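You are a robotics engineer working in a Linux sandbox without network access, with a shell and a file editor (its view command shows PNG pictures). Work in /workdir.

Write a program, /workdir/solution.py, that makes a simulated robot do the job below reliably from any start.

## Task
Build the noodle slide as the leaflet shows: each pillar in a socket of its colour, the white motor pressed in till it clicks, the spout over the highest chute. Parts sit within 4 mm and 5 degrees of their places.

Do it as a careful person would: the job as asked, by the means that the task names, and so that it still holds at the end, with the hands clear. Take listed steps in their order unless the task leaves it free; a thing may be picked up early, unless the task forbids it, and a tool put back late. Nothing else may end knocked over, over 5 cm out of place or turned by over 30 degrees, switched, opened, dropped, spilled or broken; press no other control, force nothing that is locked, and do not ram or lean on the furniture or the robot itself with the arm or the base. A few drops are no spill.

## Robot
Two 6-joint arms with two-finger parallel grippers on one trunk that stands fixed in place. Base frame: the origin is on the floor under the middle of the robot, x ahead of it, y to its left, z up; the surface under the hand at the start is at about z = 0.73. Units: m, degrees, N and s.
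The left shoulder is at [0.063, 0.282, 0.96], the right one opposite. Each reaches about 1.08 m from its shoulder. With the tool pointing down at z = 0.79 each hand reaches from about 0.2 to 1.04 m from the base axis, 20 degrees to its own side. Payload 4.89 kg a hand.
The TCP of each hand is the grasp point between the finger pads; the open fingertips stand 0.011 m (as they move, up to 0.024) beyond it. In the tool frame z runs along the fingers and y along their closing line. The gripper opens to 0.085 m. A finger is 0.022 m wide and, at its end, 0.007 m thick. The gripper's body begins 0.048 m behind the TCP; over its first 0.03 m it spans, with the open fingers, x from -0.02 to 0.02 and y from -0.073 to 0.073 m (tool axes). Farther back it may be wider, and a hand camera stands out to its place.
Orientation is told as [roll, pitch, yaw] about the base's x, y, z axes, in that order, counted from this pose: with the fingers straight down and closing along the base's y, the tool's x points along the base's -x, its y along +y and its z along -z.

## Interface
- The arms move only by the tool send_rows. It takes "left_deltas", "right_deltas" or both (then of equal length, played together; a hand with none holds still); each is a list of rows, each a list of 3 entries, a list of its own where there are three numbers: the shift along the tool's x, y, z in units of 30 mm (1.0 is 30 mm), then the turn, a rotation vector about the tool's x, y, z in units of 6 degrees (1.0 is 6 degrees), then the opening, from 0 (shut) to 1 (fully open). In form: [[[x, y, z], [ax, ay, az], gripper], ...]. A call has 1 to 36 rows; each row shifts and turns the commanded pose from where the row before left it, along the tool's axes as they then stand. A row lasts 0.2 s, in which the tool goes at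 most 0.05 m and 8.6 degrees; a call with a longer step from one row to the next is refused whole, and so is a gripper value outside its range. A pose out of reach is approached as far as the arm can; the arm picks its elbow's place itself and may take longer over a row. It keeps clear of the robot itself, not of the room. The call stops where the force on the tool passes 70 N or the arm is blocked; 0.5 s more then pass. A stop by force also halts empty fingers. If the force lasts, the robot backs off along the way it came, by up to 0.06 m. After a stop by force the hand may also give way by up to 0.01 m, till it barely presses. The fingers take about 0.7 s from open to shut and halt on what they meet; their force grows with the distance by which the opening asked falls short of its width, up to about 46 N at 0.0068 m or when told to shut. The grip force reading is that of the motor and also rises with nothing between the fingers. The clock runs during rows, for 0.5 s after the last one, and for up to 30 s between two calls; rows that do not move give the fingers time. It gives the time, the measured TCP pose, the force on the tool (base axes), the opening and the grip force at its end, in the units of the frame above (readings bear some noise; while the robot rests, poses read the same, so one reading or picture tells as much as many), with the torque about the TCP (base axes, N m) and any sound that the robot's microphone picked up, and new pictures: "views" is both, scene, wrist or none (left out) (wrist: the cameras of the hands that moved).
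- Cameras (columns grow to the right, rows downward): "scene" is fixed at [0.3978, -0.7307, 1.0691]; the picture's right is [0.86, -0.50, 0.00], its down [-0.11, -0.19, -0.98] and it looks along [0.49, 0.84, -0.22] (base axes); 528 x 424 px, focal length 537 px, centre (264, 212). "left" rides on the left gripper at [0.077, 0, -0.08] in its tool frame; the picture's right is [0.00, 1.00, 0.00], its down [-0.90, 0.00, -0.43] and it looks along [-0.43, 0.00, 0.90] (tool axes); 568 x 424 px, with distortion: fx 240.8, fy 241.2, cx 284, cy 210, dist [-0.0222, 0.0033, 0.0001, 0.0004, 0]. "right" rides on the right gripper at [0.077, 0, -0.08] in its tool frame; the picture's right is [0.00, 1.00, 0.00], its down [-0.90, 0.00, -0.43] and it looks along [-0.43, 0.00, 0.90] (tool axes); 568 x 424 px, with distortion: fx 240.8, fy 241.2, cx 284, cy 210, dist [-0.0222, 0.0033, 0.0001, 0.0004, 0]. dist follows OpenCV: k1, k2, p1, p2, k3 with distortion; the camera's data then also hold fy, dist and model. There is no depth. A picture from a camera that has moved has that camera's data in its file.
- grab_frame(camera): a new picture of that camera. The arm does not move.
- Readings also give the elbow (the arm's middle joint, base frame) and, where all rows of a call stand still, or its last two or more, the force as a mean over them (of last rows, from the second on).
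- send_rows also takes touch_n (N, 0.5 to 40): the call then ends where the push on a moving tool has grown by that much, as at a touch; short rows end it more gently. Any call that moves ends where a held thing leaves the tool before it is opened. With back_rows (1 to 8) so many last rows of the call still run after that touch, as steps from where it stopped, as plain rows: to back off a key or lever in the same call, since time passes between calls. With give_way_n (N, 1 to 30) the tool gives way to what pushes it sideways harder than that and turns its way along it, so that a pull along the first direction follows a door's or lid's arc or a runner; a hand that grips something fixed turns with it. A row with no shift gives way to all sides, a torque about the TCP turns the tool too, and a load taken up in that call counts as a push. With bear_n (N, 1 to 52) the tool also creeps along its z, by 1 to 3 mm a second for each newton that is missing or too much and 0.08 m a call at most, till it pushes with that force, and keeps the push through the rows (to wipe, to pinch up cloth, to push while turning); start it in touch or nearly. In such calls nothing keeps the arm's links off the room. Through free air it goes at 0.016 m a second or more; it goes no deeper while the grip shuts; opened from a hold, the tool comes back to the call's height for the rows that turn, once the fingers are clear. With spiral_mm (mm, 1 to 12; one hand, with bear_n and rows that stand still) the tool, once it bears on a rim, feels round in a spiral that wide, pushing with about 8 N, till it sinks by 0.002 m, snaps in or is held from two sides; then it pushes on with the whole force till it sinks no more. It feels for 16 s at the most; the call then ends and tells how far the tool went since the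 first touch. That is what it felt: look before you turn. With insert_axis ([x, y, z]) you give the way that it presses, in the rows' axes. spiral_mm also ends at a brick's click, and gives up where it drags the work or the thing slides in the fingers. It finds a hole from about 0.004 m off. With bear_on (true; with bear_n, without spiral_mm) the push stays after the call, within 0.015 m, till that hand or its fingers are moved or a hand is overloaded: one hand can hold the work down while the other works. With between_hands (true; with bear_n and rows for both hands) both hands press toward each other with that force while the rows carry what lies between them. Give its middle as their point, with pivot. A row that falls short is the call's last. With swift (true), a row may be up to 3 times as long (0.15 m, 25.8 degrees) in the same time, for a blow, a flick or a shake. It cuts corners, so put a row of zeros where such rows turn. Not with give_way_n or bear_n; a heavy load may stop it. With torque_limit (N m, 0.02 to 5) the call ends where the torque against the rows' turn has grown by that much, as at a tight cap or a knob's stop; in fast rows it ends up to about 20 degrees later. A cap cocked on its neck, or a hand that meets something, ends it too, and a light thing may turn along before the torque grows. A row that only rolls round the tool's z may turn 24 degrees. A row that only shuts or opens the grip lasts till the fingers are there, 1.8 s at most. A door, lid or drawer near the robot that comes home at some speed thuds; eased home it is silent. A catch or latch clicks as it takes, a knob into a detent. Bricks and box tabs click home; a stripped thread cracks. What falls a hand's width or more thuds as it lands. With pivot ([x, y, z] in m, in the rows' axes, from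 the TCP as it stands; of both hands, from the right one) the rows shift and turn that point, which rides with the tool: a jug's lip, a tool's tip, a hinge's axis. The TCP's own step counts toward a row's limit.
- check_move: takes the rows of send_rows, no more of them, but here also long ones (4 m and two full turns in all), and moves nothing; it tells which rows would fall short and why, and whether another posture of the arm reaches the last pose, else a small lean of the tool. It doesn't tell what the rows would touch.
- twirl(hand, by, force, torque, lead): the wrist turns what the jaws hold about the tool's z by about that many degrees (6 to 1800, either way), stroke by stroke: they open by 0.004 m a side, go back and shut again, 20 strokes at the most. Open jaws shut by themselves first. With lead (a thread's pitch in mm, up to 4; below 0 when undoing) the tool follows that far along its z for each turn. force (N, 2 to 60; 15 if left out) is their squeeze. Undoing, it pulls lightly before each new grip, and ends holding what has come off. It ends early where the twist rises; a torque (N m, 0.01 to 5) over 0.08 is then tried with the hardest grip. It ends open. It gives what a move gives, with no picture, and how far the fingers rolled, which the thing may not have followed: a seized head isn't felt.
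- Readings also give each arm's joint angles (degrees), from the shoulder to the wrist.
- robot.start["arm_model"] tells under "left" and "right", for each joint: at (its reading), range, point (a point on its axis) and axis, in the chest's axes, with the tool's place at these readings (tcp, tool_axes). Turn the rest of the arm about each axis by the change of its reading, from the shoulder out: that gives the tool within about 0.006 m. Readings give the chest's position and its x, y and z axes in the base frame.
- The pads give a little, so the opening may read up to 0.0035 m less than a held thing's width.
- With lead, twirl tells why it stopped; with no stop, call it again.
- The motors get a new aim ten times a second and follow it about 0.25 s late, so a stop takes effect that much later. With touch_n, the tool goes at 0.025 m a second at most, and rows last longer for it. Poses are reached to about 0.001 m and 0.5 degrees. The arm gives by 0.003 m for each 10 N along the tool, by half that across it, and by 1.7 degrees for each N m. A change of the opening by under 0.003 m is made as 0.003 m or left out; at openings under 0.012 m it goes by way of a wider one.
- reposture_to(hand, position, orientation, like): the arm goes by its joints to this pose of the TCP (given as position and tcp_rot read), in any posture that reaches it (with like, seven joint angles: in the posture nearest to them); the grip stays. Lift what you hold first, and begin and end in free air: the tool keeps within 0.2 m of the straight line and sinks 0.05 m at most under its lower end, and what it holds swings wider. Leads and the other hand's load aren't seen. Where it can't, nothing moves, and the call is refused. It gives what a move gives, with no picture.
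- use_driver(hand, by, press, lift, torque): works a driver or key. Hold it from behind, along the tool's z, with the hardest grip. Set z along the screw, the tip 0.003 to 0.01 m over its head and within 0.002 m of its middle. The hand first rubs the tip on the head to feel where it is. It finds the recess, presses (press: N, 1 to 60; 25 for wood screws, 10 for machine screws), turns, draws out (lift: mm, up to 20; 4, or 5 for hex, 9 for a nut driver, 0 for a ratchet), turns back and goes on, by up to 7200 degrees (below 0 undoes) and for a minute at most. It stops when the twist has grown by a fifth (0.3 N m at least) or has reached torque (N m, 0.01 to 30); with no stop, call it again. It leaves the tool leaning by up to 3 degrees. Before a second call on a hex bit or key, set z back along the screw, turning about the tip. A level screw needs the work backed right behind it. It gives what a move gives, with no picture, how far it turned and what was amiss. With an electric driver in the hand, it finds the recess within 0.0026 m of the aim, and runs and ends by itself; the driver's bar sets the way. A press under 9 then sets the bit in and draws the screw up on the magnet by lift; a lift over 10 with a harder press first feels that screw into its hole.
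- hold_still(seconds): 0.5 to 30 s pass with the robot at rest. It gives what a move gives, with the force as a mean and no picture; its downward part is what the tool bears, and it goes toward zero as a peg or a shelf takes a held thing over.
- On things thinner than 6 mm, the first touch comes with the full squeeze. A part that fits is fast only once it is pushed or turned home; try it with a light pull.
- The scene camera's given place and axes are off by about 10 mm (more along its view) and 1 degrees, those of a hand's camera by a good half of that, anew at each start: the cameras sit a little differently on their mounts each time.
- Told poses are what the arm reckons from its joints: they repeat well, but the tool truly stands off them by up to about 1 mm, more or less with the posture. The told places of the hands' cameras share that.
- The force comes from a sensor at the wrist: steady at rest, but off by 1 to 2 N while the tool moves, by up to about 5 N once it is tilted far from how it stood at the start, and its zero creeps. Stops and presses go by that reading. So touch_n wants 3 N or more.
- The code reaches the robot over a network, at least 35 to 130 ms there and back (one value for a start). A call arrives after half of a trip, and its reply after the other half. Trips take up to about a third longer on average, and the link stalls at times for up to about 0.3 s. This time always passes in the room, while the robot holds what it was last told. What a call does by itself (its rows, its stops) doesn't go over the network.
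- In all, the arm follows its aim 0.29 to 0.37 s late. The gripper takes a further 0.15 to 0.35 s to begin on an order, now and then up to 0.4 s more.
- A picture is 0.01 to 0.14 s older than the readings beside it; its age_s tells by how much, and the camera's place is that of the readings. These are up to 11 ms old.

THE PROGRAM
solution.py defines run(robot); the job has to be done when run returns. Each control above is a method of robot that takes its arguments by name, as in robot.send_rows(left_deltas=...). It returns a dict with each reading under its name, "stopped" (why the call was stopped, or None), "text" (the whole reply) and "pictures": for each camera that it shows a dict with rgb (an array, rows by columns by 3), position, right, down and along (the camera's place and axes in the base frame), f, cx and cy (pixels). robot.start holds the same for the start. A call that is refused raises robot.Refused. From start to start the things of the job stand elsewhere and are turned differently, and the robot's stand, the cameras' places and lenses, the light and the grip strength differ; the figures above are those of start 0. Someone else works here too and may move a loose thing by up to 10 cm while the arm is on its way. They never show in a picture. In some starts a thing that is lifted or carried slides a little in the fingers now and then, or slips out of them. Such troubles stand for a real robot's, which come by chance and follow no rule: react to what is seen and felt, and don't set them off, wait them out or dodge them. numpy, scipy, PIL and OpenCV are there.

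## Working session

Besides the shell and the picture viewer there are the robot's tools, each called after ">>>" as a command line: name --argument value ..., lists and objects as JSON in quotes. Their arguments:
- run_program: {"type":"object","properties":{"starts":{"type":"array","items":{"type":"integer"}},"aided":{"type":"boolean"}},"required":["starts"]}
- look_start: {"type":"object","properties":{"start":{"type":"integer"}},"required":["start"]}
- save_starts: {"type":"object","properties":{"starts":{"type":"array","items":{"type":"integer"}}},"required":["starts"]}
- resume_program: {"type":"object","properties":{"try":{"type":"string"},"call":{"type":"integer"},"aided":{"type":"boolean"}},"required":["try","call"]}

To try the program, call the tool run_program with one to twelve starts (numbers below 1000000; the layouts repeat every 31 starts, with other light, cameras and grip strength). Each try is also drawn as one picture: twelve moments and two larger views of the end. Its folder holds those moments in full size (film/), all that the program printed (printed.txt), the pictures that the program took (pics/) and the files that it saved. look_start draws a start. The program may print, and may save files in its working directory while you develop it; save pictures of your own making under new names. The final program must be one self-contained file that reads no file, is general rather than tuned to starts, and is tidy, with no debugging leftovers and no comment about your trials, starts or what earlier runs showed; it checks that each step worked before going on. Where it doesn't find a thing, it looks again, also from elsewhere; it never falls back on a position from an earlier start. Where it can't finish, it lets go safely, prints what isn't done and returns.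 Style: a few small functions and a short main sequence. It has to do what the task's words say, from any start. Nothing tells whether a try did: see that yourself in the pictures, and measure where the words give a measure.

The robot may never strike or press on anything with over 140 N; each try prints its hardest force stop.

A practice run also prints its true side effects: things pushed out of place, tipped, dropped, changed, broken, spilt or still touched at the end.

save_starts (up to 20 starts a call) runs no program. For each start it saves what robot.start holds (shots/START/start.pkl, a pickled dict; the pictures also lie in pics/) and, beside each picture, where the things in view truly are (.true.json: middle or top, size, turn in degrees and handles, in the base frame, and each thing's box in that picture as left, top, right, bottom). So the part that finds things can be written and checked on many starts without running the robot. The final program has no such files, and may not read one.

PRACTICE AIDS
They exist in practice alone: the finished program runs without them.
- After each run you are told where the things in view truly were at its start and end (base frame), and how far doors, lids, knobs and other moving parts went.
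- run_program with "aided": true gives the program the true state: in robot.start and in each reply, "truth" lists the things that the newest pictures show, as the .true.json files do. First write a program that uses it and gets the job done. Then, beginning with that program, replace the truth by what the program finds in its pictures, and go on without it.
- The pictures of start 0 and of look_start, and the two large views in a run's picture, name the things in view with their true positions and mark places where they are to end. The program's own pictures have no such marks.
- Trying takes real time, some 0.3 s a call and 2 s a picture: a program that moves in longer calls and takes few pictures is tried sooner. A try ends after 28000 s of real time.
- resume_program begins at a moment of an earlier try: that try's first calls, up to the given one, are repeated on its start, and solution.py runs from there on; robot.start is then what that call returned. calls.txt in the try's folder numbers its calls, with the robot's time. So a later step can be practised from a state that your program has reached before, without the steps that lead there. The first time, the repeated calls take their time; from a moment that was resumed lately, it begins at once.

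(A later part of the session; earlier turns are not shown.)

```bash
cd /workdir && cat src/e_find.py src/f_plan.py src/g_hand.py
```

```text
# ---------------------------------------------------------------- finding things

CELL, MAP_CORNER, MAP_SHAPE, MAP_RIM = 0.004, np.array([0.35, -0.75]), (225, 400), 70
STANDING_DOUBT = (8, 8, 3, 1, 1, 6)
LOOSE_DOUBT = (8, 8, 5, 10, 10, 10)


def solids_of(things, *but):
    return [solid for thing in things if thing not in but for solid in thing.solids]


def agreement(thing, views, others):
    """How well the pictures show the thing's colours where they should; 0 to 1, or None if it is not in sight."""
    if not thing.swatches:
        return 1.0
    solids = thing.solids + others
    points = carried(thing.pose, np.vstack([rows[:60, 0] for rows in thing.swatches.values()]))
    seen = {colour: [] for colour in thing.swatches}
    for view in views:
        eye, pixels = view.camera[:3, 3], view.project(points)[0]
        reach, index = cast(eye, unit(points - eye), solids)
        shown = (reach < FAR) & (index < len(thing.shape)) & (view.sample(view.open, pixels) > 0)
        colours = np.array([solid.colour for solid in solids])[index]
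        for colour in seen:
            seen[colour] += list(view.sample(view.colours[colour], pixels[shown & (colours == colour)]) / 255)
    shares = [np.mean(values) + 0.01 for values in seen.values() if len(values) > 4]
    return np.exp(np.mean(np.log(shares))) if shares else None


class ColourMap:
    """Level slices of space, telling how well the pictures agree on a colour there that no known thing explains."""

    def __init__(self, views, known):
        self.views, self.slices = views, {}
        hulls = [corners(solid) for solid in known if solid.role != "paint" and solid.colour not in ("wood", "board")]
        self.free = [view.open.copy() for view in views]
        for view, free in zip(views, self.free):
            for hull in hulls:
                pixels, depth = view.project(hull)
                if depth.min() > 0.02:
                    outline = cv2.convexHull(np.rint(pixels).astype(np.int32))
                    cv2.polylines(cv2.fillConvexPoly(free, outline, 0), [outline], True, 0, 2)

    def slice(self, colour, level):
        if (colour, level) not in self.slices:
            total, count = np.zeros(MAP_SHAPE, np.float32), np.full(MAP_SHAPE, 1.5, np.float32)
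            plane = np.array([[0, CELL, MAP_CORNER[0]], [CELL, 0, MAP_CORNER[1]], [0, 0, level * CELL], [0, 0, 1]])
            for view, free in zip(self.views, self.free):
                warp = view.lens @ np.linalg.inv(view.camera)[:3] @ plane
                ahead = np.add.outer(np.arange(MAP_SHAPE[0]) * warp[2, 1], np.arange(MAP_SHAPE[1]) * warp[2, 0]) + warp[2, 2] > 0.05
                seen, value = (cv2.warpPerspective(image, warp, MAP_SHAPE[::-1], flags=cv2.WARP_INVERSE_MAP)
                               for image in (free, view.colours[colour]))
                count += seen * ahead
                total += seen * ahead * value
            self.slices[colour, level] = np.pad(total / count / 255, MAP_RIM)
        return self.slices[colour, level]

    def likeness(self, thing, pose):
        """For each cell, how much it looks as if the thing, turned and raised as in the pose, had its middle there."""
        factors = []
        for colour, rows in thing.swatches.items():
            points = carried(pose, rows[rows[:, 1] @ pose[2, :3] > 0.6, 0][:24]) - carried(pose, thing.middle) * (1, 1, 0)
            if len(points) > 2:
                cells = np.rint(points / CELL).astype(int) + (MAP_RIM, MAP_RIM, 0)
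                factors.append(sum(self.slice(colour, z)[x:x + MAP_SHAPE[0], y:y + MAP_SHAPE[1]] for x, y, z in cells) / len(cells))
        score = np.prod(factors, 0) ** (1 / len(factors))
        return score - 0.7 * cv2.blur(score, (int(1.5 * thing.size / CELL) | 1,) * 2)

    def candidates(self, thing, rests, count):
        """The likeliest poses of the thing, best first."""
        found = []
        for rest in rests:
            upright = thing.round and abs(rest[2, 2]) > 0.99
            for pose in spins(1 if upright else int(np.clip(thing.size / 0.002, 16, 60))) @ shifted(rest, TABLE_Z * UP):
                score = self.likeness(thing, pose)
                peaks = np.argwhere((score == cv2.dilate(score, np.ones((7, 7)))) & (score > max(0.02, 0.4 * score.max())))
                for cell in peaks[np.argsort(-score[tuple(peaks.T)])[:count]]:
                    shift = MAP_CORNER + cell * CELL - carried(pose, thing.middle)[0, :2]
                    found.append((score[tuple(cell)], shifted(pose, (*shift, 0))))
        return [pose for _, pose in sorted(found, key=lambda pair: -pair[0])]


def settle(thing, views, others, doubt, reaches=(6, 4, 2, 2)):
    """Fits the thing about its middle, in the base's axes. Returns how well edges and colours bear it out."""
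    pivot = np.eye(4)
    pivot[:3, :3], pivot[:3, 3] = thing.pose[:3, :3].T, thing.middle
    support = fit(thing, views, others, doubt, reaches, pivot)
    return support * np.sqrt(agreement(thing, views, others) or 0)


def facing(views, point, count):
    """The views that show a point best."""
    def merit(view):
        pixel, depth = view.project(point)
        return (0.1 + view.sample(view.open, pixel)) / depth / (1 + (length(pixel - view.centre) / 250) ** 4)
    return sorted(views, key=merit, reverse=True)[:count]


def search(things, views, others, rests, tries=8, least=0.17):
    """Looks all over the pictures for things of one kind, and gives a pose to each one that it finds."""
    for thing in things:
        known = others + solids_of(things)
        tried, best = [], (least, None)
        for pose in ColourMap(views, known).candidates(thing, rests, tries):
            marks = carried(pose, thing.middle + thing.size * np.array([0 * UP, UP, (not thing.round, 0, 0)]))
            if distance(marks[0], known) < 0.004 or any(length(marks - old).max() < 0.01 + 0.2 * thing.size for old in tried):
                continue
            tried.append(marks)
            thing.pose = pose
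            merit = settle(thing, facing(views, thing.centre, 6), known, STANDING_DOUBT if pose[2, 2] > 0.99 else LOOSE_DOUBT)
            if merit > best[0] and distance(thing.centre, known) > 0.004:
                best = merit, thing.pose
            if len(tried) == tries:
                break
        thing.merit, thing.pose = best
        if thing.pose is None:
            return


def find_rack(rack, feet, views, others):
    """Puts the rack where most of its holes lie under the feet of the parts and its edges show best."""
    holes, options = np.array([place for place, _ in rack.holes]) * (MM, MM, 0), {}
    for (a, b), (p, q) in itertools.product(itertools.combinations(feet, 2), itertools.permutations(holes, 2)):
        if abs(length((b - a)[:2]) - length(q - p)) < 0.005:
            pose = frame(turn=np.degrees(np.arctan2(*(b - a)[1::-1]) - np.arctan2(*(q - p)[1::-1])) * UP)
            pose = shifted(pose, ((a + b) / 2 - carried(pose, (p + q) / 2)[0]) * (1, 1, 0) + TABLE_Z * UP)
            misses = length((carried(pose, holes)[:, None] - feet)[..., :2])
            key = tuple(np.where(misses.min(0) < 0.008, misses.argmin(0), -1))
            options[key] = min(options.get(key, (np.inf,)), (np.minimum(misses.min(0), 0.008).sum(), pose), key=lambda pair: pair[0])
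    best = FOUND, None
    for _, pose in sorted(options.values(), key=lambda pair: pair[0])[:6]:
        rack.pose = pose
        merit = settle(rack, facing(views, rack.centre, 8), others, (4, 4, 1, 0.1, 0.1, 2))
        best = max(best, (merit, rack.pose), key=lambda pair: pair[0])
    rack.merit, rack.pose = best


FOUND = 0.17


# ---------------------------------------------------------------- planning

TABLE = box((350, -1000, 0), (1600, 1000, TABLE_Z / MM), "board", role="filler")
HOVER, LIFT = 0.06, 0.014


def backed(tools, by):
    return shifted(tools, -by * tools[..., :3, 2])


def room(arm, joints, hull, solids, up_to=0.04):
    """The least gap between the solids and the hand or arm, for each set of joint angles."""
    tools, links = arm.chain(joints)
    centres = np.concatenate([carried(tools, hull[:, :3]), links], 1)
    return clearance(centres, np.append(hull[:, 3], LINK_RADII + 0.01), solids, up_to)


def guarded_hull(opening):
    """The hand's hull, wider by a margin that grows from the fingertips back."""
    hull = hand_hull(opening)
    hull[:, 3] += np.clip((-0.008 - hull[:, 2]) * 0.08, 0, 0.007)
    return hull


def grip_costs(arm, part, poses, grips, solids):
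    """The cost of taking the part from each of the poses, or leaving it there, with each grip; inf where that can't be."""
    tools = (poses[:, None] @ grips).reshape(-1, 4, 4)
    raised = shifted(tools, (part.depth + LIFT) * UP)
    stages = [(tools, part.opening), (tools, part.width), (raised, part.width),
              (backed(tools, HOVER), part.opening), (backed(tools, HOVER / 2), part.opening)]
    joints = arm.joints(np.array([tools_ for tools_, _ in stages]))
    alive = np.flatnonzero(arm.allowed(joints).all(0) & (np.ptp(joints, axis=0).max(1) < 0.8))
    gaps = np.full(len(tools), 0.012)
    for (_, opening), stage in zip(stages, joints):
        gaps[alive] = np.minimum(gaps[alive], room(arm, stage[alive], guarded_hull(opening), solids, 0.012))
        alive = alive[gaps[alive] > 0.0005]
    elbow, bend, roll = joints[..., 2].min(0), joints[0, :, 4], joints[0, :, 5]
    strain = 3 * np.maximum(1 - elbow / 0.6, 0) + 0.5 * np.cos(bend) ** 2 + 0.15 * roll ** 2 + 2 * (1 + tools[:, 2, 2])
    costs = np.full(len(tools), np.inf)
    costs[alive] = (strain + 3 * (1 - gaps / 0.012) ** 2)[alive]
    return costs.reshape(len(poses), len(grips))


def leg(arm, start, end):
    """Joint angles from start to end, in steps of a third of what the tool may do in a row."""
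    tools = arm.chain(np.linspace(start, end, 9))[0]
    steps = max(length(np.diff(tools[:, :3, 3], axis=0)).max() / 0.015, length(turn_between(tools[:-1], tools[1:])).max() / 2.6)
    return np.linspace(start, end, int(8 * steps) + 2)


def stepping_stones(arm, ends, dice):
    """Joint angles of the two ends of a way, of poses above them and of others high over the table."""
    tools = [shifted(tool, rise * UP + pull * unit((arm.base - tool[:3, 3]) * (1, 1, 0)))
             for tool in ends for rise in (0.04, 0.09, 0.15, 0.22, 0.3) for pull in (0, 0.25 * rise, 0.7 * rise)]
    tools += [backed(tool, by) for tool in ends for by in (0.05, 0.12)]
    for _ in range(16):
        tool = ends[dice.integers(2)] @ frame(turn=dice.normal(0, 15, 3))
        tool[:3, 3] = dice.uniform((0.45, -0.4, 0.95), (0.85, 0.5, 1.3))
        tools.append(tool)
    joints = arm.joints(np.array(tools))
    return np.vstack([arm.joints(np.array(ends)), joints[arm.allowed(joints)]])


def route(arm, start, goal, hull, solids, dice):
    """Tool poses, one for each row, along a short way with room to spare."""
    nodes = stepping_stones(arm, [start, goal], dice)
    gaps = room(arm, nodes, hull, solids)
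    least = min(0.002, gaps[:2].min() - 0.001)
    nodes = nodes[gaps > least]
    costs = 0.15 + length((nodes[:, None] - nodes) * (1, 1, 0.6, 0.4, 0.4, 0.2))
    legs = {}
    while True:
        spent, before = dijkstra(costs, indices=1, return_predecessors=True)
        if np.isinf(spent[0]):
            raise Trouble("no free way for the arm")
        path = [0]
        while path[-1] != 1:
            path.append(before[path[-1]])
        pairs = list(zip(path, path[1:]))
        fresh = [pair for pair in pairs if pair not in legs]
        if not fresh:
            break
        for a, b in fresh:
            joints = leg(arm, nodes[a], nodes[b])
            gaps = room(arm, joints, hull, solids)
            costs[a, b] = costs[b, a] = costs[a, b] + 0.12 * ((1 - gaps / 0.04) ** 2).sum() if gaps.min() > least else np.inf
            legs[a, b], legs[b, a] = (joints, gaps), (joints[::-1], gaps[::-1])
    poses = []
    for joints, gaps in (legs[pair] for pair in pairs):
        index = 0
        while index < len(joints) - 1:
            index = min(index + int(np.clip(gaps[index:index + 5].min() / 0.009, 1, 3)), len(joints) - 1)
            poses.append(arm.chain(joints[index])[0])
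        poses += poses[-1:] * (1 if gaps[-1] > 0.03 else 2)
    return poses


def viewpoints(point, away):
    """Camera poses from which a point shows above the fingers."""
    leans = [np.eye(4)] + [spin @ frame(turn=(0, lean, 0)) for lean in (18, 36, 54) for spin in spins(10)]
    aimed = np.array([lean @ TOOL_DOWN @ frame((0, 0, -share * away / MM)) for share in (1, 1.3, 1.7) for lean in leans])
    return shifted(aimed[:, None] @ spins(12) @ frame(turn=(-12, 0, 0)), point)


def view_costs(hand, cameras, points, blinds, earlier):
    """How poor each camera pose is for seeing the points anew. Also gives the joint angles."""
    point, eyes = points.mean(0), cameras[:, 0, :3, 3]
    hidden = [np.mean(cast(eye, unit(points - eye), blinds)[0] < length(points - eye) - 0.003) for eye in eyes]
    away = length(eyes - point)
    costs = (6 * np.array(hidden) + 3 * np.log(away / away.min()) + (angle(eyes - point, UP) / 50) ** 2)[:, None]
    tools = cameras @ np.linalg.inv(hand.mount)
    for view in earlier:
        if view.sample(view.open, view.project(point)[0]):
            same_side = np.exp(-(angle(eyes - point, view.camera[:3, 3] - point) / 25) ** 2)
            same_turn = np.exp(-(angle(tools[..., :3, 1], view.tool[:3, 1]) / 55) ** 2) * (view.hand is hand)
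            costs = costs + 2 * (same_side[:, None] + same_turn) * min(1, 1.3 * away.min() / length(view.camera[:3, 3] - point)) ** 2
    joints = hand.arm.joints(tools)
    costs = costs + length((joints - hand.arm.joints(hand.pose)) * (1, 1, 0.6, 0.6, 0.6, 0.3)) + 2 * (1 + tools[..., 2, 2])
    return np.where(hand.arm.allowed(joints) & (joints[..., 2] > 0.3), costs, np.inf).ravel(), joints.reshape(-1, 6)


# ---------------------------------------------------------------- moving a hand

class Hand:
    """An arm with its gripper and camera. Its pose is that of the tool."""

    def __init__(self, robot, side):
        self.robot, self.side, self.arm = robot, side, Arm(side, robot.start)
        self.home = frame((450, 600 if side == "left" else -600, 1150)) @ TOOL_DOWN
        self.mount, self.tuned, self.tints = CAMERA_MOUNT, False, []
        self.opening, self.held, self.clicked = FULL_OPENING, None, False
        self.read(robot.start)

    def read(self, reply):
        self.pose = np.eye(4)
        self.pose[:3, :3] = Rotation.from_euler("xyz", reply[self.side + "_tcp_rot"], degrees=True).as_matrix() @ TOOL_DOWN[:3, :3]
        self.pose[:3, 3] = reply[self.side + "_position"]
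        self.width, self.force = reply[self.side + "_width"], np.array(reply[self.side + "_contact_force"])
        self.clicked |= "snap" in reply["text"] or "click" in reply["text"]

    def picture(self):
        return View(self.robot.grab_frame(camera=self.side)["pictures"][self.side], self)

    def send(self, poses, **options):
        """Leads the tool through the poses, one in each row. Returns why it was stopped, or None."""
        poses = np.array([self.pose, *poses])
        shifts = np.einsum("ni,nij->nj", np.diff(poses[:, :3, 3], axis=0), poses[:-1, :3, :3]) / 0.03
        turns = turn_between(poses[:-1], poses[1:]) / 6
        rows = [[shift, turn, self.opening / FULL_OPENING] for shift, turn in zip(shifts.round(5).tolist(), turns.round(5).tolist())]
        for first in range(0, len(rows), 36):
            try:
                reply = self.robot.send_rows(**{self.side + "_deltas": rows[first:first + 36]}, **options)
            except self.robot.Refused as refusal:
                raise Trouble(f"a move was refused: {refusal}") from refusal
            self.read(reply)
            if reply["stopped"]:
                return reply["stopped"]
        return None

    def follow(self, poses):
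        stopped = self.send(poses)
        if stopped or length(self.pose[:3, 3] - poses[-1][:3, 3]) > 0.008:
            raise Trouble(f"the {self.side} hand did not arrive: {stopped or 'out of reach'}")

    def line(self, goal, step):
        """Poses along the straight way to the goal, and two more to come to rest."""
        shift, turn = goal[:3, 3] - self.pose[:3, 3], turn_between(self.pose, goal)
        count = int(max(length(shift) / step, length(turn) / 4)) + 1
        shares = np.minimum(np.arange(1, count + 3) / count, 1)[:, None]
        return list(shifted(self.pose @ frame(turn=shares * turn), shares * shift))

    def move(self, goal, step=0.015):
        self.follow(self.line(goal, step))

    def feel(self, goal, force, step):
        """Goes straight toward the goal till it pushes with the force. Returns how far short it ended."""
        self.send(self.line(goal, step), touch_n=force)
        return length(goal[:3, 3] - self.pose[:3, 3])

    def bear_down(self, force, rows, **options):
        self.send([self.pose] * rows, bear_n=force, insert_axis=(-self.pose[2, :3]).tolist(), **options)

    def set_fingers(self, opening):
        if abs(opening - self.opening) > 1e-4:
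            self.opening = opening
            self.send([self.pose] * 4)

    def hull(self):
        """Spheres that fill the hand and what it holds, in the tool's frame."""
        hull = guarded_hull(self.width)
        if self.held:
            hull = np.vstack([hull, np.c_[carried(self.held.local, self.held.hull[:, :3]), self.held.hull[:, 3]]])
        return hull

    def let_go(self):
        """Opens the fingers clear of the part and draws them back from it."""
        part, self.held = self.held, None
        part.ride(None)
        self.set_fingers(part.opening)
        self.move(backed(self.pose, HOVER), 0.01)
```

```bash
cd /workdir && cat src/h_site.py src/i_work.py d_sv.py
```

```text
# ---------------------------------------------------------------- the table and what is known of it

SURE = 0.3
LEVEL_DOUBT = (4, 4, 1, 0, 0, 2)


class Site:
    """The hands and the things, and ways to get about and look at them."""

    def __init__(self, robot):
        self.hands = [Hand(robot, side) for side in ("right", "left")]
        self.kit, self.dice = make_kit(), np.random.default_rng(0)
        self.tub = self.kit["tub"][0]
        self.racks = [make_rack("pillar rack", (-254, -115, 0), (26, 115, RACK_TOP), RACK_HOLES),
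                      make_rack("chute rack", (-130, -75, 0), (130, 75, CHUTE_RACK_TOP), CHUTE_HOLES)]
        self.things = [thing for group in self.kit.values() for thing in group] + self.racks
        self.spots = []

    def solids(self, *but):
        return [TABLE] + solids_of(self.things, *but)

    def obstacles(self, hand, *but):
        other = self.hands[hand is self.hands[0]]
        return self.solids(hand.held, *but) + [rod(130, -30, 500, "any", shifted(np.eye(4), other.home[:3, 3]))]

    def headroom(self):
        """A block that stands for everything that is not found yet."""
        tops = [carried(rest, thing.points)[:, 2].max() for thing in self.things if thing.pose is None for rest in thing.rests]
        return TABLE._replace(high=TABLE.high + max(tops + [0.055]) * UP)

    def travel(self, hand, goal, opening=None):
        """Takes the hand to the goal, with the other hand out of the way."""
        other = self.hands[hand is self.hands[0]]
        if goal is not hand.home and length(other.pose[:3, 3] - other.home[:3, 3]) > 0.02:
            self.travel(other, other.home)
        if opening and opening < hand.opening:
            hand.set_fingers(opening)
        solids, block = self.obstacles(hand), self.headroom()
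        if room(hand.arm, hand.arm.joints(np.array([hand.pose, goal])), hand.hull(), [block]).min() > 0:
            solids.append(block)
        hand.follow(route(hand.arm, hand.pose, goal, hand.hull(), solids, self.dice))
        if opening:
            hand.set_fingers(opening)

    def look(self, hands, points, away, earlier, but=(), ceiling=None):
        """A new picture of the points, from a side that the earlier ones lack; by the first hand that can take it."""
        cameras = viewpoints(points.mean(0), away)
        for hand in hands:
            costs, joints = view_costs(hand, cameras, points, self.solids(hand.held, *but), earlier)
            hull = hand.hull() if hand.held else np.vstack([hand.hull(), guarded_hull(FULL_OPENING)])
            solids = self.obstacles(hand) + [ceiling or self.headroom()]
            order = np.argsort(costs)[:np.isfinite(costs).sum()]
            for batch in np.split(order, range(60, len(order), 60)):
                roomy = batch[room(hand.arm, joints[batch], hull, solids) > 0.015]
                if len(roomy):
                    self.travel(hand, hand.arm.chain(joints[roomy[0]])[0], None if hand.held else FULL_OPENING)
                    return hand.picture()
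        raise Trouble("no place to look from")

    def look_at(self, hands, thing, away, earlier):
        low = TABLE._replace(high=TABLE.high + 0.06 * UP)
        points = carried(thing.pose, thing.points[thing.points @ thing.pose[2, :3] >= thing.middle @ thing.pose[2, :3]][::3])
        return self.look(hands, points, away, earlier, [thing], low)

    def sweep(self, hand, places, away, views):
        for x, y in places:
            if (y > 0.08) == (hand.side == "left"):
                views.append(self.look([hand], (x, y, TABLE_Z + 0.03) + 0.09 * RING[::4], away, views))

    def calibrate(self, hand, views):
        """Finds how the hand's camera really sits, from its pictures of the tub."""
        own = [view for view in views if view.hand is hand]
        return fit(self.tub, own, self.solids(self.tub), (10, 10, 1, 0, 0, 3), (16, 10, 6, 4, 3, 2, 2), hand=hand) > 0.5

    def get_acquainted(self, start):
        """Finds the tub from high up, tunes both cameras on it and then finds everything else."""
        views = [View(start["pictures"][hand.side], hand) for hand in self.hands]
        for hand in self.hands:
            hand.move(shifted(hand.pose, max(1.07 - hand.pose[2, 3], 0) * UP), 0.03)
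        for hand in self.hands * 3:
            self.sweep(hand, [(0.75, 0.4), (0.8, 0.12), (0.75, -0.3), (0.8, 0.0)], 0.36, views)
            if self.tub.pose is None:
                search([self.tub], views, [], self.tub.rests, 4, 0.1)
            if self.tub.pose is not None:
                for _ in range(3):
                    views.append(self.look([hand], carried(self.tub.pose, 0.1 * RING[::4] + 0.04 * UP), 0.3, views))
                hand.tuned = self.calibrate(hand, views)
                if not hand.tuned:
                    hand.mount, self.tub.pose = CAMERA_MOUNT, None
            if self.tub.pose is not None and all(hand.tuned for hand in self.hands):
                break
        else:
            raise Trouble("the tub was not found")
        self.take_stock(views, ("leaflet", "black", "blue", "white"))
        views = self.survey(views)
        for hand in self.hands:
            self.calibrate(hand, views)
        self.spots = [thing.centre * (1, 1, 0) + TABLE_Z * UP for thing in self.things if thing.pose is not None]

    def take_stock(self, views, kinds, fallen=False):
        """Checks the loose things against the pictures, and searches them for those that are not where they were."""
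        for kind in kinds:
            for thing in self.kit[kind]:
                if thing.pose is not None and thing.carrier is None:
                    doubt = LEVEL_DOUBT if thing is self.tub else STANDING_DOUBT
                    thing.merit = settle(thing, facing(views, thing.centre, 6), self.solids(thing), doubt)
                    if thing.merit < SURE:
                        thing.local = None
        for kind in kinds:
            lost = [thing for thing in self.kit[kind] if thing.local is None]
            if lost:
                search(lost, views, self.solids(), lost[0].rests + lost[0].falls * fallen)

    def survey(self, views=(), fallen=False):
        """Looks the whole table over, from new sides each time, until nothing is missing."""
        views = list(views)
        places = [(x, y) for x, ys in ((0.62, (-0.05, -0.38, 0.2, 0.5)), (0.97, (-0.4, -0.08, 0.5, 0.2))) for y in ys]
        for attempt in range(3):
            for hand in sorted(self.hands, key=lambda hand: -length(hand.pose[:3, 3] - hand.home[:3, 3])):
                self.sweep(hand, places, 0.27, views)
            self.take_stock(views, self.kit, fallen or attempt > 0)
            if all(thing.pose is not None for thing in self.things if thing not in self.racks):
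                break
        for rack, kinds, feet in zip(self.racks, (("riser", *SOCKETS), ("chute",)), ([0], [-0.035, 0.035])):
            if rack.pose is None:
                standing = [thing for kind in kinds for thing in self.kit[kind] if thing.pose is not None and thing.carrier is None]
                feet = [carried(thing.pose, np.array([x, 0, 0]))[0] for thing in standing for x in feet]
                find_rack(rack, np.array(feet), views, self.solids())
        return views


# ---------------------------------------------------------------- taking a part and putting it in

class Seat:
    """A place for a part: a point (mm) of one or two things, or of the table, and a way to be turned there."""

    def __init__(self, bases, point, turn=np.eye(4), guide=None, name=""):
        self.bases, self.point, self.turn, self.guide, self.name = bases, np.array(point) * MM, turn, guide, name

    @property
    def pose(self):
        if any(thing.pose is None for thing in self.bases):
            raise Trouble("what it goes on is not found")
        pose = self.turn.copy() if self.guide is None else self.guide.pose @ self.turn
        pose[:3, 3] = np.mean([carried(base.pose, self.point)[0] for base in self.bases] or [self.point], 0)
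        return pose

    def goal(self, part):
        """The seated pose that is nearest to the part's own."""
        pose = self.pose
        if part.round:
            x, y = part.pose[:3, 0] @ pose[:3, :2] + (part.pose[:3, 1] @ pose[:3, 1::-1]) * (1, -1)
            pose = pose @ frame(turn=np.degrees(np.arctan2(y, x)) * UP)
        return pose

    def miss(self, part):
        """How far the part is off this seat, in mm and in degrees."""
        goal = self.goal(part)
        return length(part.centre - carried(goal, part.middle)[0]) / MM, length(turn_between(goal, part.pose))


def stations(site, part, seat):
    """Places where the part may be set down to be taken with another grip: first holes, then the bare table."""
    turns = spins(1 if part.round else 12)
    others = solids_of(site.things, part)
    holes = [([rack], place) for rack in site.racks if rack.pose is not None for place, radius in rack.holes if radius < 7]
    holes += [([post], (0, 0, PILLAR_LENGTH["black"])) for post in site.kit["black"] if post.pose is not None and post.pose[2, 2] > 0.99]
    if part.peg:
        seats = [Seat(bases, place, turn) for bases, place in holes + [(seat.bases, seat.point / MM)] for turn in turns]
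        yield [station for station in seats if distance(station.pose[:3, 3] + 0.02 * UP, others) > 0.015]
    spots = [(a + b) / 2 for a, b in itertools.combinations(site.spots, 2)]
    spots = sorted((spot for spot in spots if distance(spot, others) > part.size + 0.025), key=lambda spot: length(spot[:2] - (0.68, 0.05)))
    spots = [spot for index, spot in enumerate(spots) if all(length(spot - nearer) > 0.04 for nearer in spots[:index])][:6]
    for rests in ([] if part.peg else [np.eye(4)], [rest for rest in part.rests + part.falls if abs(rest[2, 2]) < 0.9]):
        seats = []
        for rest, spot in itertools.product(rests, spots):
            for turn in (turns if rest[2, 2] > 0.99 else spins(8)) @ rest:
                points = part.points @ turn[:3, :3].T
                seats.append(Seat([], (spot - points.mean(0) * (1, 1, 0) - points[:, 2].min() * UP) / MM, turn))
        yield seats


def plan(site, part, seat):
    """The hand, its pose on the part and the place to take the part to: its seat, or a station on the way there."""
    turns = spins(24 if part.round else 1)

    def costs(hand, pose, grips):
        return grip_costs(hand.arm, part, pose @ turns, grips, site.obstacles(hand, part))

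    if part.carrier in site.hands:
        takes = [(part.carrier, np.linalg.inv(part.local)[None], np.zeros((1, 1)))]
    else:
        takes = [(hand, part.grips, costs(hand, part.pose, part.grips) + part.grip_costs) for hand in site.hands]

    def best(takes, target):
        found = np.inf, None, None
        for hand, grips, take in takes:
            for index in np.flatnonzero(np.isfinite(take.min(0)))[None]:
                if len(index):
                    leave = costs(hand, target.pose, grips[index])
                    total = take.min(0)[index] + leave.min(0)
                    pick = total.argmin()
                    if total[pick] < found[0]:
                        tool = target.pose @ turns[leave[:, pick].argmin()] @ grips[index[pick]]
                        found = total[pick], hand, (turns[take[:, index[pick]].argmin()] @ grips[index[pick]], tool, target)
        return found

    cost, hand, way = best(takes, seat)
    if hand:
        return hand, *way
    finals = {hand: costs(hand, seat.pose, part.grips).min(0) + part.grip_costs for hand in site.hands}
    for group in stations(site, part, seat):
        options = [(np.inf, None, None)]
        for station in group:
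            cost, hand, way = best(takes, station)
            if hand:
                onward = min((costs(other, station.pose, part.grips) + final).min() for other, final in finals.items())
                options.append((cost + onward, hand, way))
        cost, hand, way = min(options, key=lambda option: option[0])
        if hand and cost < np.inf:
            return hand, *way
    raise Trouble("no grip reaches both the part and its seat")


def leaflet_steps(site):
    """The parts and their seats, in the leaflet's order."""
    kit, tub = site.kit, site.tub
    steps = [(kit["basket"][0], Seat([tub], (*BASKET_RING, TUB_FLOOR))), (kit["motor"][0], Seat([tub], (*MOTOR_RING, TUB_FLOOR)))]
    for (colour, flow), chute in zip(FLOW.items(), kit["chute"]):
        steps += [(pillar, Seat([tub], (*place, TUB_FLOOR))) for pillar, place in zip(kit[colour], SOCKETS[colour])]
        steps.append((chute, Seat(kit[colour], (0, 0, PILLAR_LENGTH[colour]), frame(turn=flow * UP), tub)))
    lower, upper = kit["riser"]
    return steps + [(lower, Seat(kit["motor"], (0, 0, 50))), (upper, Seat([lower], (0, 0, 100))),
                    (kit["spout"][0], Seat([upper], (0, 0, 100), guide=tub)),
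                    (kit["black"][0], Seat([tub], (*SOCKETS["black"][0], TUB_FLOOR))),
                    (kit["dish"][0], Seat(kit["black"], (0, 0, PILLAR_LENGTH["black"])))]
import pickle,time,resource
def run(robot):
    LOG=[];t0=time.time();old=View.__init__
    def init(s,p,h): old(s,p,h);LOG.append(dict(p,hand=h.side,tool=h.pose,width=h.width,tag=''))
    View.__init__=init
    site=Site(robot)
    try: site.get_acquainted(robot.start)
    finally:
        pickle.dump(dict(views=LOG,start={k:v for k,v in robot.start.items() if k!='pictures'},things=[(t.name,t.pose) for t in site.things],mounts={h.side:h.mount for h in site.hands}),open('survey2.pkl','wb'))
    print(len(LOG),*[f"{t.name[:3]}{int(getattr(t,'merit',0)*100) if t.pose is not None else '--'}" for t in site.things],'cpu',round(time.process_time()),'real',round(time.time()-t0),'MB',resource.getrusage(0).ru_maxrss//1024)
```

View /workdir/start0/pics/000_scene.png

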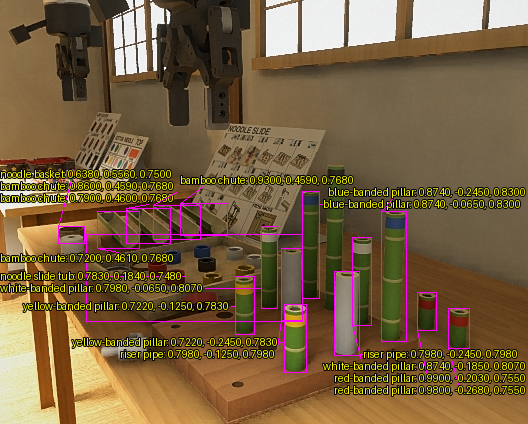

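```bash
cd /workdir && cat ld.py mock.py t16.py t10.py t14.py; ls runs runs/010* | head -60; ls v | head -50; python build.py d_sv.py
```

```text
import glob,pickle,json,numpy as np,cv2
def survey(k):
    f=sorted(glob.glob(f'/workdir/runs/*_start{k}/survey.pkl'))[-1];return pickle.load(open(f,'rb'))
def have(): return sorted({int(f.split('_start')[1].split('/')[0]) for f in glob.glob('/workdir/runs/*_start*/survey.pkl')})
def sheet(ims,cols,name='/workdir/v/a.png',scale=1):
    ims=[cv2.resize(i[...,::-1],None,fx=scale,fy=scale,interpolation=cv2.INTER_AREA if scale<1 else cv2.INTER_CUBIC) for i in ims]
    while len(ims)%cols: ims.append(ims[0]*0)
    cv2.imwrite(name,np.vstack([np.hstack(ims[i:i+cols]) for i in range(0,len(ims),cols)]))
"""kinematic stand-in for planning tests"""
from core import *
import pickle,time,sys
np.set_printoptions(precision=2,suppress=True,linewidth=170)
class Mock:
    class Refused(Exception): pass
    def __init__(s,k): s.start=pickle.load(open(f'/workdir/shots/{k}/start.pkl','rb'))
def setup(k,things):
    site=Site(Mock(k));pool={}
    for n,p in things: pool.setdefault(n,[]).append(p)
    for t in site.things: t.pose=pool[t.name].pop(0)
    site.spots=[t.centre*(1,1,0)+TABLE_Z*UP for t in site.things if t.pose is not None]
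    return site
def dry(site,verbose=False):
    out=[]
    for part,seat in leaflet_steps(site):
        t0=time.time();o=''
        for n in range(3):
            try: hand,grip,tool,target=plan(site,part,seat)
            except Trouble as e: o+='FAIL';part.pose=seat.pose;break
            a=part.pose@grip;tilt=lambda T:round(angle(T[:3,2],-UP))
            o+=f'{hand.side[0]}{tilt(a)}/{tilt(tool)}'+('' if target is seat else '>'+(target.bases[0].name[:7] if target.bases else 'table')+'>')
            if verbose:
                hand.pose=shifted(a,(part.depth+LIFT)*UP);part.pose=hand.pose@np.linalg.inv(grip);hand.held=part;part.ride(hand);hand.width=part.width
                try: P=route(hand.arm,hand.pose,shifted(tool,(part.depth+LIFT)*UP),hand.hull(),site.obstacles(hand),site.dice);o+=f'[{len(P)}]'
                except Trouble: o+='[NOWAY]'
                hand.held=None;part.ride(None)
            part.pose=tool@np.linalg.inv(grip)
            if target is seat: break
        dt=time.time()-t0
        out.append(part.name[:3]+':'+o+(f'({dt:.0f}s)' if dt>2.5 else ''))
    return out
from mock import *
from t10 import truth_things,survey
for t in Site(Mock(0)).things:
    if isinstance(t,Part) and t.name[:3] not in('blu','whi','yel','bla'):
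        g=[clearance(carried(backed(t.grips,b),guarded_hull(t.opening)[:,:3]),guarded_hull(t.opening)[:,3],t.shape) for b in(0,.02,.04)]
        h=hand_hull(t.width);h=h[h[:,2]<-.02];g.append(clearance(carried(t.grips,h[:,:3]),h[:,3],t.shape))
        g=np.min(g,0);print(t.name,len(g),(g*1e3).round().astype(int) if g.min()<.002 else g.min().round(4))
for k in map(int,sys.argv[1:]):
    L=pickle.load(open(f'v/lay{k}.pkl','rb'));TT=truth_things(survey(k)['start'])
    th=[(t.name,t.pose) for t in TT]+[({'rack':'pillar rack','crack':'chute rack'}.get(n,n),p) for n,p in L if n not in {t.name for t in TT}]
    t0=time.time();print(k,*dry(setup(k,th),True),round(time.time()-t0),flush=True)
from core import *
from ld import *
import time
np.set_printoptions(precision=2,suppress=True,linewidth=170)
class H:
    def __init__(s,side): s.side=side;s.mount=CAMERA_MOUNT.copy();s.tints=[]
def load(k):
    D=survey(k);hs={s:H(s) for s in('left','right')};V=[]
    for p in D['views']:
        h=hs[p['hand']];h.pose=p['tool'];h.width=p['width'];v=View(p,h);v.tag=p['tag'];V.append(v)
    return hs,V,D['start']
def mount_err(h): return np.r_[(np.linalg.inv(CAMERA_MOUNT)@h.mount)[:3,3]*1e3,turn_between(CAMERA_MOUNT,h.mount)]
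def overlay(v,things,others=None,crop=0):
    S=[s for t in things for s in t.solids] if others is None else others
    uv=np.vstack([v.project(carried(t.pose,v.edges(t,S)[0]))[0] for t in things if t.pose is not None])
    im=np.clip(v.rgb*(100./np.median(v.rgb[v.open>0])),0,255).astype(np.uint8);im[v.open==0]//=2
    if crop:
        if not len(uv): return np.zeros((crop,crop,3),np.uint8)
        c=(uv.min(0)+uv.max(0))/2;k=crop/2/((uv.max(0)-uv.min(0)).max()*.58+6);A=np.array([[k,0,crop/2-k*c[0]],[0,k,crop/2-k*c[1]]])
        im=cv2.warpAffine(im,A,(crop,crop),flags=cv2.INTER_CUBIC);uv=uv*k+A[:,2]
    for q in uv: cv2.circle(im,(int(q[0]*8),int(q[1]*8)),7 if crop else 4,(255,0,255),-1,cv2.LINE_AA,3)
    return im
def truth_things(st):
    T=[]
    for t in st['truth']:
        n=t['name'];c=np.array(t['centre'])*1e3;f=t['foot_top_z'][0]*1e3
        if 'tub' in n: x=make_tub();x.pose=frame((*c[:2],730),(0,0,t['yaw']))
        elif 'pillar' in n: col=n.split('-')[0];x=make_pillar(col);x.pose=frame((*c[:2],f))
        elif 'riser' in n: x=make_riser();x.pose=frame((*c[:2],759))
        elif 'basket' in n: x=make_basket();x.pose=frame((*c[:2],730))
        elif 'chute' in n: x=make_chute();x.pose=frame((*c[:2],f+15),(0,0,t['yaw']))@frame((17,0,0))
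        T.append(x)
    return T
from t10 import *
_,CAL=pickle.load(open('stats.pkl','rb'))
def cal(k):
    hs,V,st=load(k)
    for s in hs: hs[s].mount=CAL[k][s]
    return V,truth_things(st)
def crop(v,p,r,n=150):
    c,d=v.project(p);k=n/2/(r*241/d);A=np.array([[k,0,n/2-k*c[0]],[0,k,n/2-k*c[1]]])
    return cv2.warpAffine(np.clip(v.rgb*(100./np.median(v.rgb[v.open>0])),0,255).astype(np.uint8),A,(n,n),flags=cv2.INTER_CUBIC)
if __name__=='__main__':
    ims=[]
    for k in have():
        V,T=cal(k);b=[t for t in T if t.name=='basket'][0]
        ims+=[crop(v,b.centre,.06,130) for v in facing(V,b.centre,3)]
    sheet(ims,12);top=cv2.imread('v/a.png')
    P=pickle.load(open('runs/006_start0/p.pkl','rb'))+pickle.load(open('runs/008_start0/p.pkl','rb'))
    V,T=cal(0);l=make_leaflet();l.pose=frame((986,453,730),(0,0,3.8));vs=facing(V,l.centre,8);print(settle(l,vs,solids_of(T),STANDING_DOUBT),l.pose[:3,3])
    sheet([overlay(v,[l]) for v in vs[:3]]+[cv2.convertScaleAbs(p['rgb'],alpha=1.3) for p in P if 'chute' in p['tag']][1:7],3,scale=520/568)
    cv2.imwrite('v/a.png',np.vstack([top,cv2.imread('v/a.png')[:,:1560]]))
runs:
002_start1
004_start0
005_start0
006_start0
007_start0
008_start0
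009_start0
009_start1
009_start2
009_start3
010_start1
010_start12
010_start13
010_start17
010_start19
010_start23
010_start29
010_start3
010_start30
010_start4
010_start5
010_start9

runs/010_start1:
calls.txt
film
film.png
pics
printed.txt
solution.py
survey.pkl

runs/010_start12:
calls.txt
film
film.png
pics
printed.txt
solution.py
survey.pkl

runs/010_start13:
calls.txt
film
film.png
pics
printed.txt
solution.py
survey.pkl

runs/010_start17:
calls.txt
film
film.png
pics
printed.txt
solution.py
survey.pkl

a.png
b.png
lay0.pkl
lay1.pkl
lay12.pkl
lay13.pkl
lay17.pkl
lay19.pkl
lay2.pkl
lay23.pkl
lay29.pkl
lay3.pkl
lay30.pkl
lay4.pkl
lay5.pkl
lay9.pkl
m1.png
m2.png
m3.png
s0_left.png
s0_right.png
s0_scene.png
1210 lines
```

>>> run_program --starts '[6,7,8,10]' --aided true

```text
start 6: the program ran to its end; ended at 97 s after 42 calls; force stops 0; side effects: none; picture: runs/011_start6/film.png
truly, at the start (base frame, m): noodle slide tub middle [0.676, 0.037, 0.748], turned -95.0 degrees; blue-banded pillar middle [0.76, -0.195, 0.83], turned -84.0 degrees; blue-banded pillar middle [0.778, -0.374, 0.83], turned -84.0 degrees; bamboo chute middle [0.609, 0.344, 0.768], turned -78.0 degrees; white-banded pillar middle [0.684, -0.202, 0.807], turned -84.0 degrees; white-banded pillar middle [0.772, -0.314, 0.807], turned -84.0 degrees; bamboo chute middle [0.677, 0.359, 0.768], turned -78.0 degrees; yellow-banded pillar middle [0.615, -0.27, 0.783], turned -84.0 degrees; yellow-banded pillar middle [0.627, -0.389, 0.783], turned -84.0 degrees; bamboo chute middle [0.746, 0.373, 0.768], turned -78.0 degrees; red-banded pillar middle [0.47, 0.058, 0.755], turned 11.0 degrees; red-banded pillar middle [0.474, -0.353, 0.755], turned -172.0 degrees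; bamboo chute middle [0.814, 0.388, 0.768], turned -78.0 degrees; riser pipe middle [0.691, -0.262, 0.798], turned -84.0 degrees; riser pipe middle [0.703, -0.382, 0.798], turned -84.0 degrees; noodle basket middle [0.518, 0.268, 0.75], turned -100.0 degrees
truly, at the end (base frame, m): noodle slide tub middle [0.676, 0.037, 0.748], turned -95.0 degrees; blue-banded pillar middle [0.76, -0.195, 0.83], turned -84.0 degrees; blue-banded pillar middle [0.778, -0.374, 0.83], turned -84.0 degrees; bamboo chute middle [0.609, 0.344, 0.768], turned -78.0 degrees; white-banded pillar middle [0.684, -0.202, 0.807], turned -84.0 degrees; white-banded pillar middle [0.772, -0.314, 0.807], turned -84.0 degrees; bamboo chute middle [0.677, 0.359, 0.768], turned -78.0 degrees; yellow-banded pillar middle [0.615, -0.27, 0.783], turned -84.0 degrees; yellow-banded pillar middle [0.627, -0.389, 0.783], turned -84.0 degrees; bamboo chute middle [0.746, 0.373, 0.768], turned -78.0 degrees; red-banded pillar middle [0.47, 0.058, 0.755], turned 11.0 degrees; red-banded pillar middle [0.474, -0.353, 0.755], turned -172.0 degrees; bamboo chute middle [0.814, 0.388, 0.768], turned -78.0 degrees; riser pipe middle [0.691, -0.262, 0.798], turned -84.0 degrees; riser pipe middle [0.703, -0.382, 0.798], turned -84.0 degrees; noodle basket middle [0.518, 0.268, 0.75], turned -100.0 degrees
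20 tub58 lea56 bla38 blu35 blu40 whi45 whi42 yel40 yel39 dis41 red45 red43 chu28 chu24 chu26 chu18 ris49 ris46 mot30 bas52 spo42 pil69 chu46 cpu 13 real 94 MB 220

start 7: the program ran to its end; ended at 103 s after 41 calls; force stops 0; side effects: none; picture: runs/011_start7/film.png
truly, at the start (base frame, m): noodle slide tub middle [0.71, -0.055, 0.748], turned -91.0 degrees; blue-banded pillar middle [0.878, -0.255, 0.83], turned -90.0 degrees; blue-banded pillar middle [0.878, -0.435, 0.83], turned -90.0 degrees; bamboo chute middle [0.653, 0.26, 0.768], turned -95.0 degrees; white-banded pillar middle [0.802, -0.255, 0.807], turned -90.0 degrees; white-banded pillar middle [0.878, -0.375, 0.807], turned -90.0 degrees; bamboo chute middle [0.722, 0.253, 0.768], turned -95.0 degrees; yellow-banded pillar middle [0.726, -0.316, 0.783], turned -90.0 degrees; yellow-banded pillar middle [0.726, -0.436, 0.783], turned -90.0 degrees; bamboo chute middle [0.792, 0.247, 0.768], turned -95.0 degrees; red-banded pillar middle [0.608, -0.518, 0.755], turned -56.0 degrees; red-banded pillar middle [0.744, -0.515, 0.755], turned 38.0 degrees; bamboo chute middle [0.862, 0.241, 0.768], turned -95.0 degrees; riser pipe middle [0.802, -0.315, 0.798], turned -90.0 degrees; riser pipe middle [0.802, -0.435, 0.798], turned -90.0 degrees; noodle basket middle [0.534, 0.29, 0.75], turned -73.0 degrees
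truly, at the end (base frame, m): noodle slide tub middle [0.71, -0.055, 0.748], turned -91.0 degrees; blue-banded pillar middle [0.878, -0.255, 0.83], turned -90.0 degrees; blue-banded pillar middle [0.878, -0.435, 0.83], turned -90.0 degrees; bamboo chute middle [0.653, 0.26, 0.768], turned -95.0 degrees; white-banded pillar middle [0.802, -0.255, 0.807], turned -90.0 degrees; white-banded pillar middle [0.878, -0.375, 0.807], turned -90.0 degrees; bamboo chute middle [0.722, 0.253, 0.768], turned -95.0 degrees; yellow-banded pillar middle [0.726, -0.316, 0.783], turned -90.0 degrees; yellow-banded pillar middle [0.726, -0.436, 0.783], turned -90.0 degrees; bamboo chute middle [0.792, 0.247, 0.768], turned -95.0 degrees; red-banded pillar middle [0.744, -0.515, 0.755], turned 38.0 degrees; bamboo chute middle [0.862, 0.241, 0.768], turned -95.0 degrees; riser pipe middle [0.802, -0.315, 0.798], turned -90.0 degrees; riser pipe middle [0.802, -0.435, 0.798], turned -90.0 degrees; noodle basket middle [0.534, 0.29, 0.75], turned -73.0 degrees; black-banded pillar middle [0.878, -0.315, 0.854], turned -90.0 degrees
20 tub52 lea52 bla32 blu35 blu39 whi40 whi39 yel45 yel36 dis35 red46 red43 chu50 chu50 chu42 chu41 ris50 ris48 mot42 bas49 spo48 pil74 chu58 cpu 13 real 96 MB 219

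start 8: the program ran to its end; ended at 101 s after 42 calls; force stops 0; side effects: none; picture: runs/011_start8/film.png
truly, at the start (base frame, m): noodle slide tub middle [0.745, 0.017, 0.748], turned -74.0 degrees; blue-banded pillar middle [0.859, -0.22, 0.83], turned -86.0 degrees; blue-banded pillar middle [0.872, -0.399, 0.83], turned -86.0 degrees; bamboo chute middle [0.711, 0.336, 0.768], turned -89.0 degrees; white-banded pillar middle [0.783, -0.225, 0.807], turned -86.0 degrees; white-banded pillar middle [0.868, -0.34, 0.807], turned -86.0 degrees; bamboo chute middle [0.781, 0.337, 0.768], turned -89.0 degrees; yellow-banded pillar middle [0.712, -0.291, 0.783], turned -86.0 degrees; yellow-banded pillar middle [0.721, -0.41, 0.783], turned -86.0 degrees; bamboo chute middle [0.851, 0.339, 0.768], turned -89.0 degrees; red-banded pillar middle [0.569, -0.216, 0.755], turned 84.0 degrees; red-banded pillar middle [0.943, -0.344, 0.755], turned -76.0 degrees; bamboo chute middle [0.921, 0.34, 0.768], turned -89.0 degrees; riser pipe middle [0.788, -0.285, 0.798], turned -86.0 degrees; riser pipe middle [0.796, -0.405, 0.798], turned -86.0 degrees; noodle basket middle [0.636, 0.262, 0.75], turned -88.0 degrees
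truly, at the end (base frame, m): noodle slide tub middle [0.745, 0.017, 0.748], turned -74.0 degrees; blue-banded pillar middle [0.859, -0.22, 0.83], turned -86.0 degrees; blue-banded pillar middle [0.872, -0.399, 0.83], turned -86.0 degrees; bamboo chute middle [0.711, 0.336, 0.768], turned -89.0 degrees; white-banded pillar middle [0.783, -0.225, 0.807], turned -86.0 degrees; white-banded pillar middle [0.868, -0.34, 0.807], turned -86.0 degrees; bamboo chute middle [0.781, 0.337, 0.768], turned -89.0 degrees; yellow-banded pillar middle [0.712, -0.291, 0.783], turned -86.0 degrees; yellow-banded pillar middle [0.721, -0.41, 0.783], turned -86.0 degrees; bamboo chute middle [0.851, 0.339, 0.768], turned -89.0 degrees; red-banded pillar middle [0.569, -0.216, 0.755], turned 84.0 degrees; red-banded pillar middle [0.943, -0.344, 0.755], turned -76.0 degrees; bamboo chute middle [0.921, 0.34, 0.768], turned -89.0 degrees; riser pipe middle [0.788, -0.285, 0.798], turned -86.0 degrees; riser pipe middle [0.796, -0.405, 0.798], turned -86.0 degrees; noodle basket middle [0.636, 0.262, 0.75], turned -88.0 degrees
20 tub66 lea65 bla44 blu48 blu47 whi45 whi48 yel45 yel40 dis61 red53 red49 chu51 chu48 chu43 chu23 ris52 ris42 mot50 bas64 spo48 pil76 chu56 cpu 13 real 93 MB 220

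start 10: the program ran to its end; ended at 188 s after 75 calls; force stops 0; side effects: none; picture: runs/011_start10/film.png
truly, at the start (base frame, m): noodle slide tub middle [0.72, 0.01, 0.748], turned -90.0 degrees; blue-banded pillar middle [0.828, -0.22, 0.83], turned -90.0 degrees; blue-banded pillar middle [0.827, -0.4, 0.83], turned -90.0 degrees; bamboo chute middle [0.669, 0.313, 0.768], turned -88.0 degrees; white-banded pillar middle [0.752, -0.219, 0.807], turned -90.0 degrees; white-banded pillar middle [0.828, -0.34, 0.807], turned -90.0 degrees; bamboo chute middle [0.739, 0.316, 0.768], turned -88.0 degrees; yellow-banded pillar middle [0.676, -0.279, 0.783], turned -90.0 degrees; yellow-banded pillar middle [0.675, -0.399, 0.783], turned -90.0 degrees; bamboo chute middle [0.809, 0.318, 0.768], turned -88.0 degrees; red-banded pillar middle [0.935, -0.049, 0.755], turned -121.0 degrees; red-banded pillar middle [0.54, -0.449, 0.755], turned 30.0 degrees; bamboo chute middle [0.879, 0.32, 0.768], turned -88.0 degrees; riser pipe middle [0.752, -0.279, 0.798], turned -90.0 degrees; riser pipe middle [0.751, -0.399, 0.798], turned -90.0 degrees; noodle basket middle [0.559, 0.291, 0.75], turned -90.0 degrees
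truly, at the end (base frame, m): noodle slide tub middle [0.72, 0.01, 0.748], turned -90.0 degrees; blue-banded pillar middle [0.828, -0.22, 0.83], turned -90.0 degrees; blue-banded pillar middle [0.827, -0.4, 0.83], turned -90.0 degrees; bamboo chute middle [0.669, 0.313, 0.768], turned -88.0 degrees; white-banded pillar middle [0.752, -0.219, 0.807], turned -90.0 degrees; white-banded pillar middle [0.828, -0.34, 0.807], turned -90.0 degrees; bamboo chute middle [0.739, 0.316, 0.768], turned -88.0 degrees; yellow-banded pillar middle [0.676, -0.279, 0.783], turned -90.0 degrees; yellow-banded pillar middle [0.675, -0.399, 0.783], turned -90.0 degrees; bamboo chute middle [0.809, 0.318, 0.768], turned -88.0 degrees; red-banded pillar middle [0.935, -0.049, 0.755], turned -121.0 degrees; red-banded pillar middle [0.54, -0.449, 0.755], turned 30.0 degrees; bamboo chute middle [0.879, 0.32, 0.768], turned -88.0 degrees; riser pipe middle [0.752, -0.279, 0.798], turned -90.0 degrees; riser pipe middle [0.751, -0.399, 0.798], turned -90.0 degrees; noodle basket middle [0.559, 0.291, 0.75], turned -90.0 degrees
36 tub46 lea50 bla32 blu38 blu34 whi32 whi44 yel37 yel35 dis50 red31 red-- chu36 chu36 chu37 chu-- ris39 ris43 mot38 bas44 spo37 pil63 chu32 cpu 23 real 166 MB 293
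```

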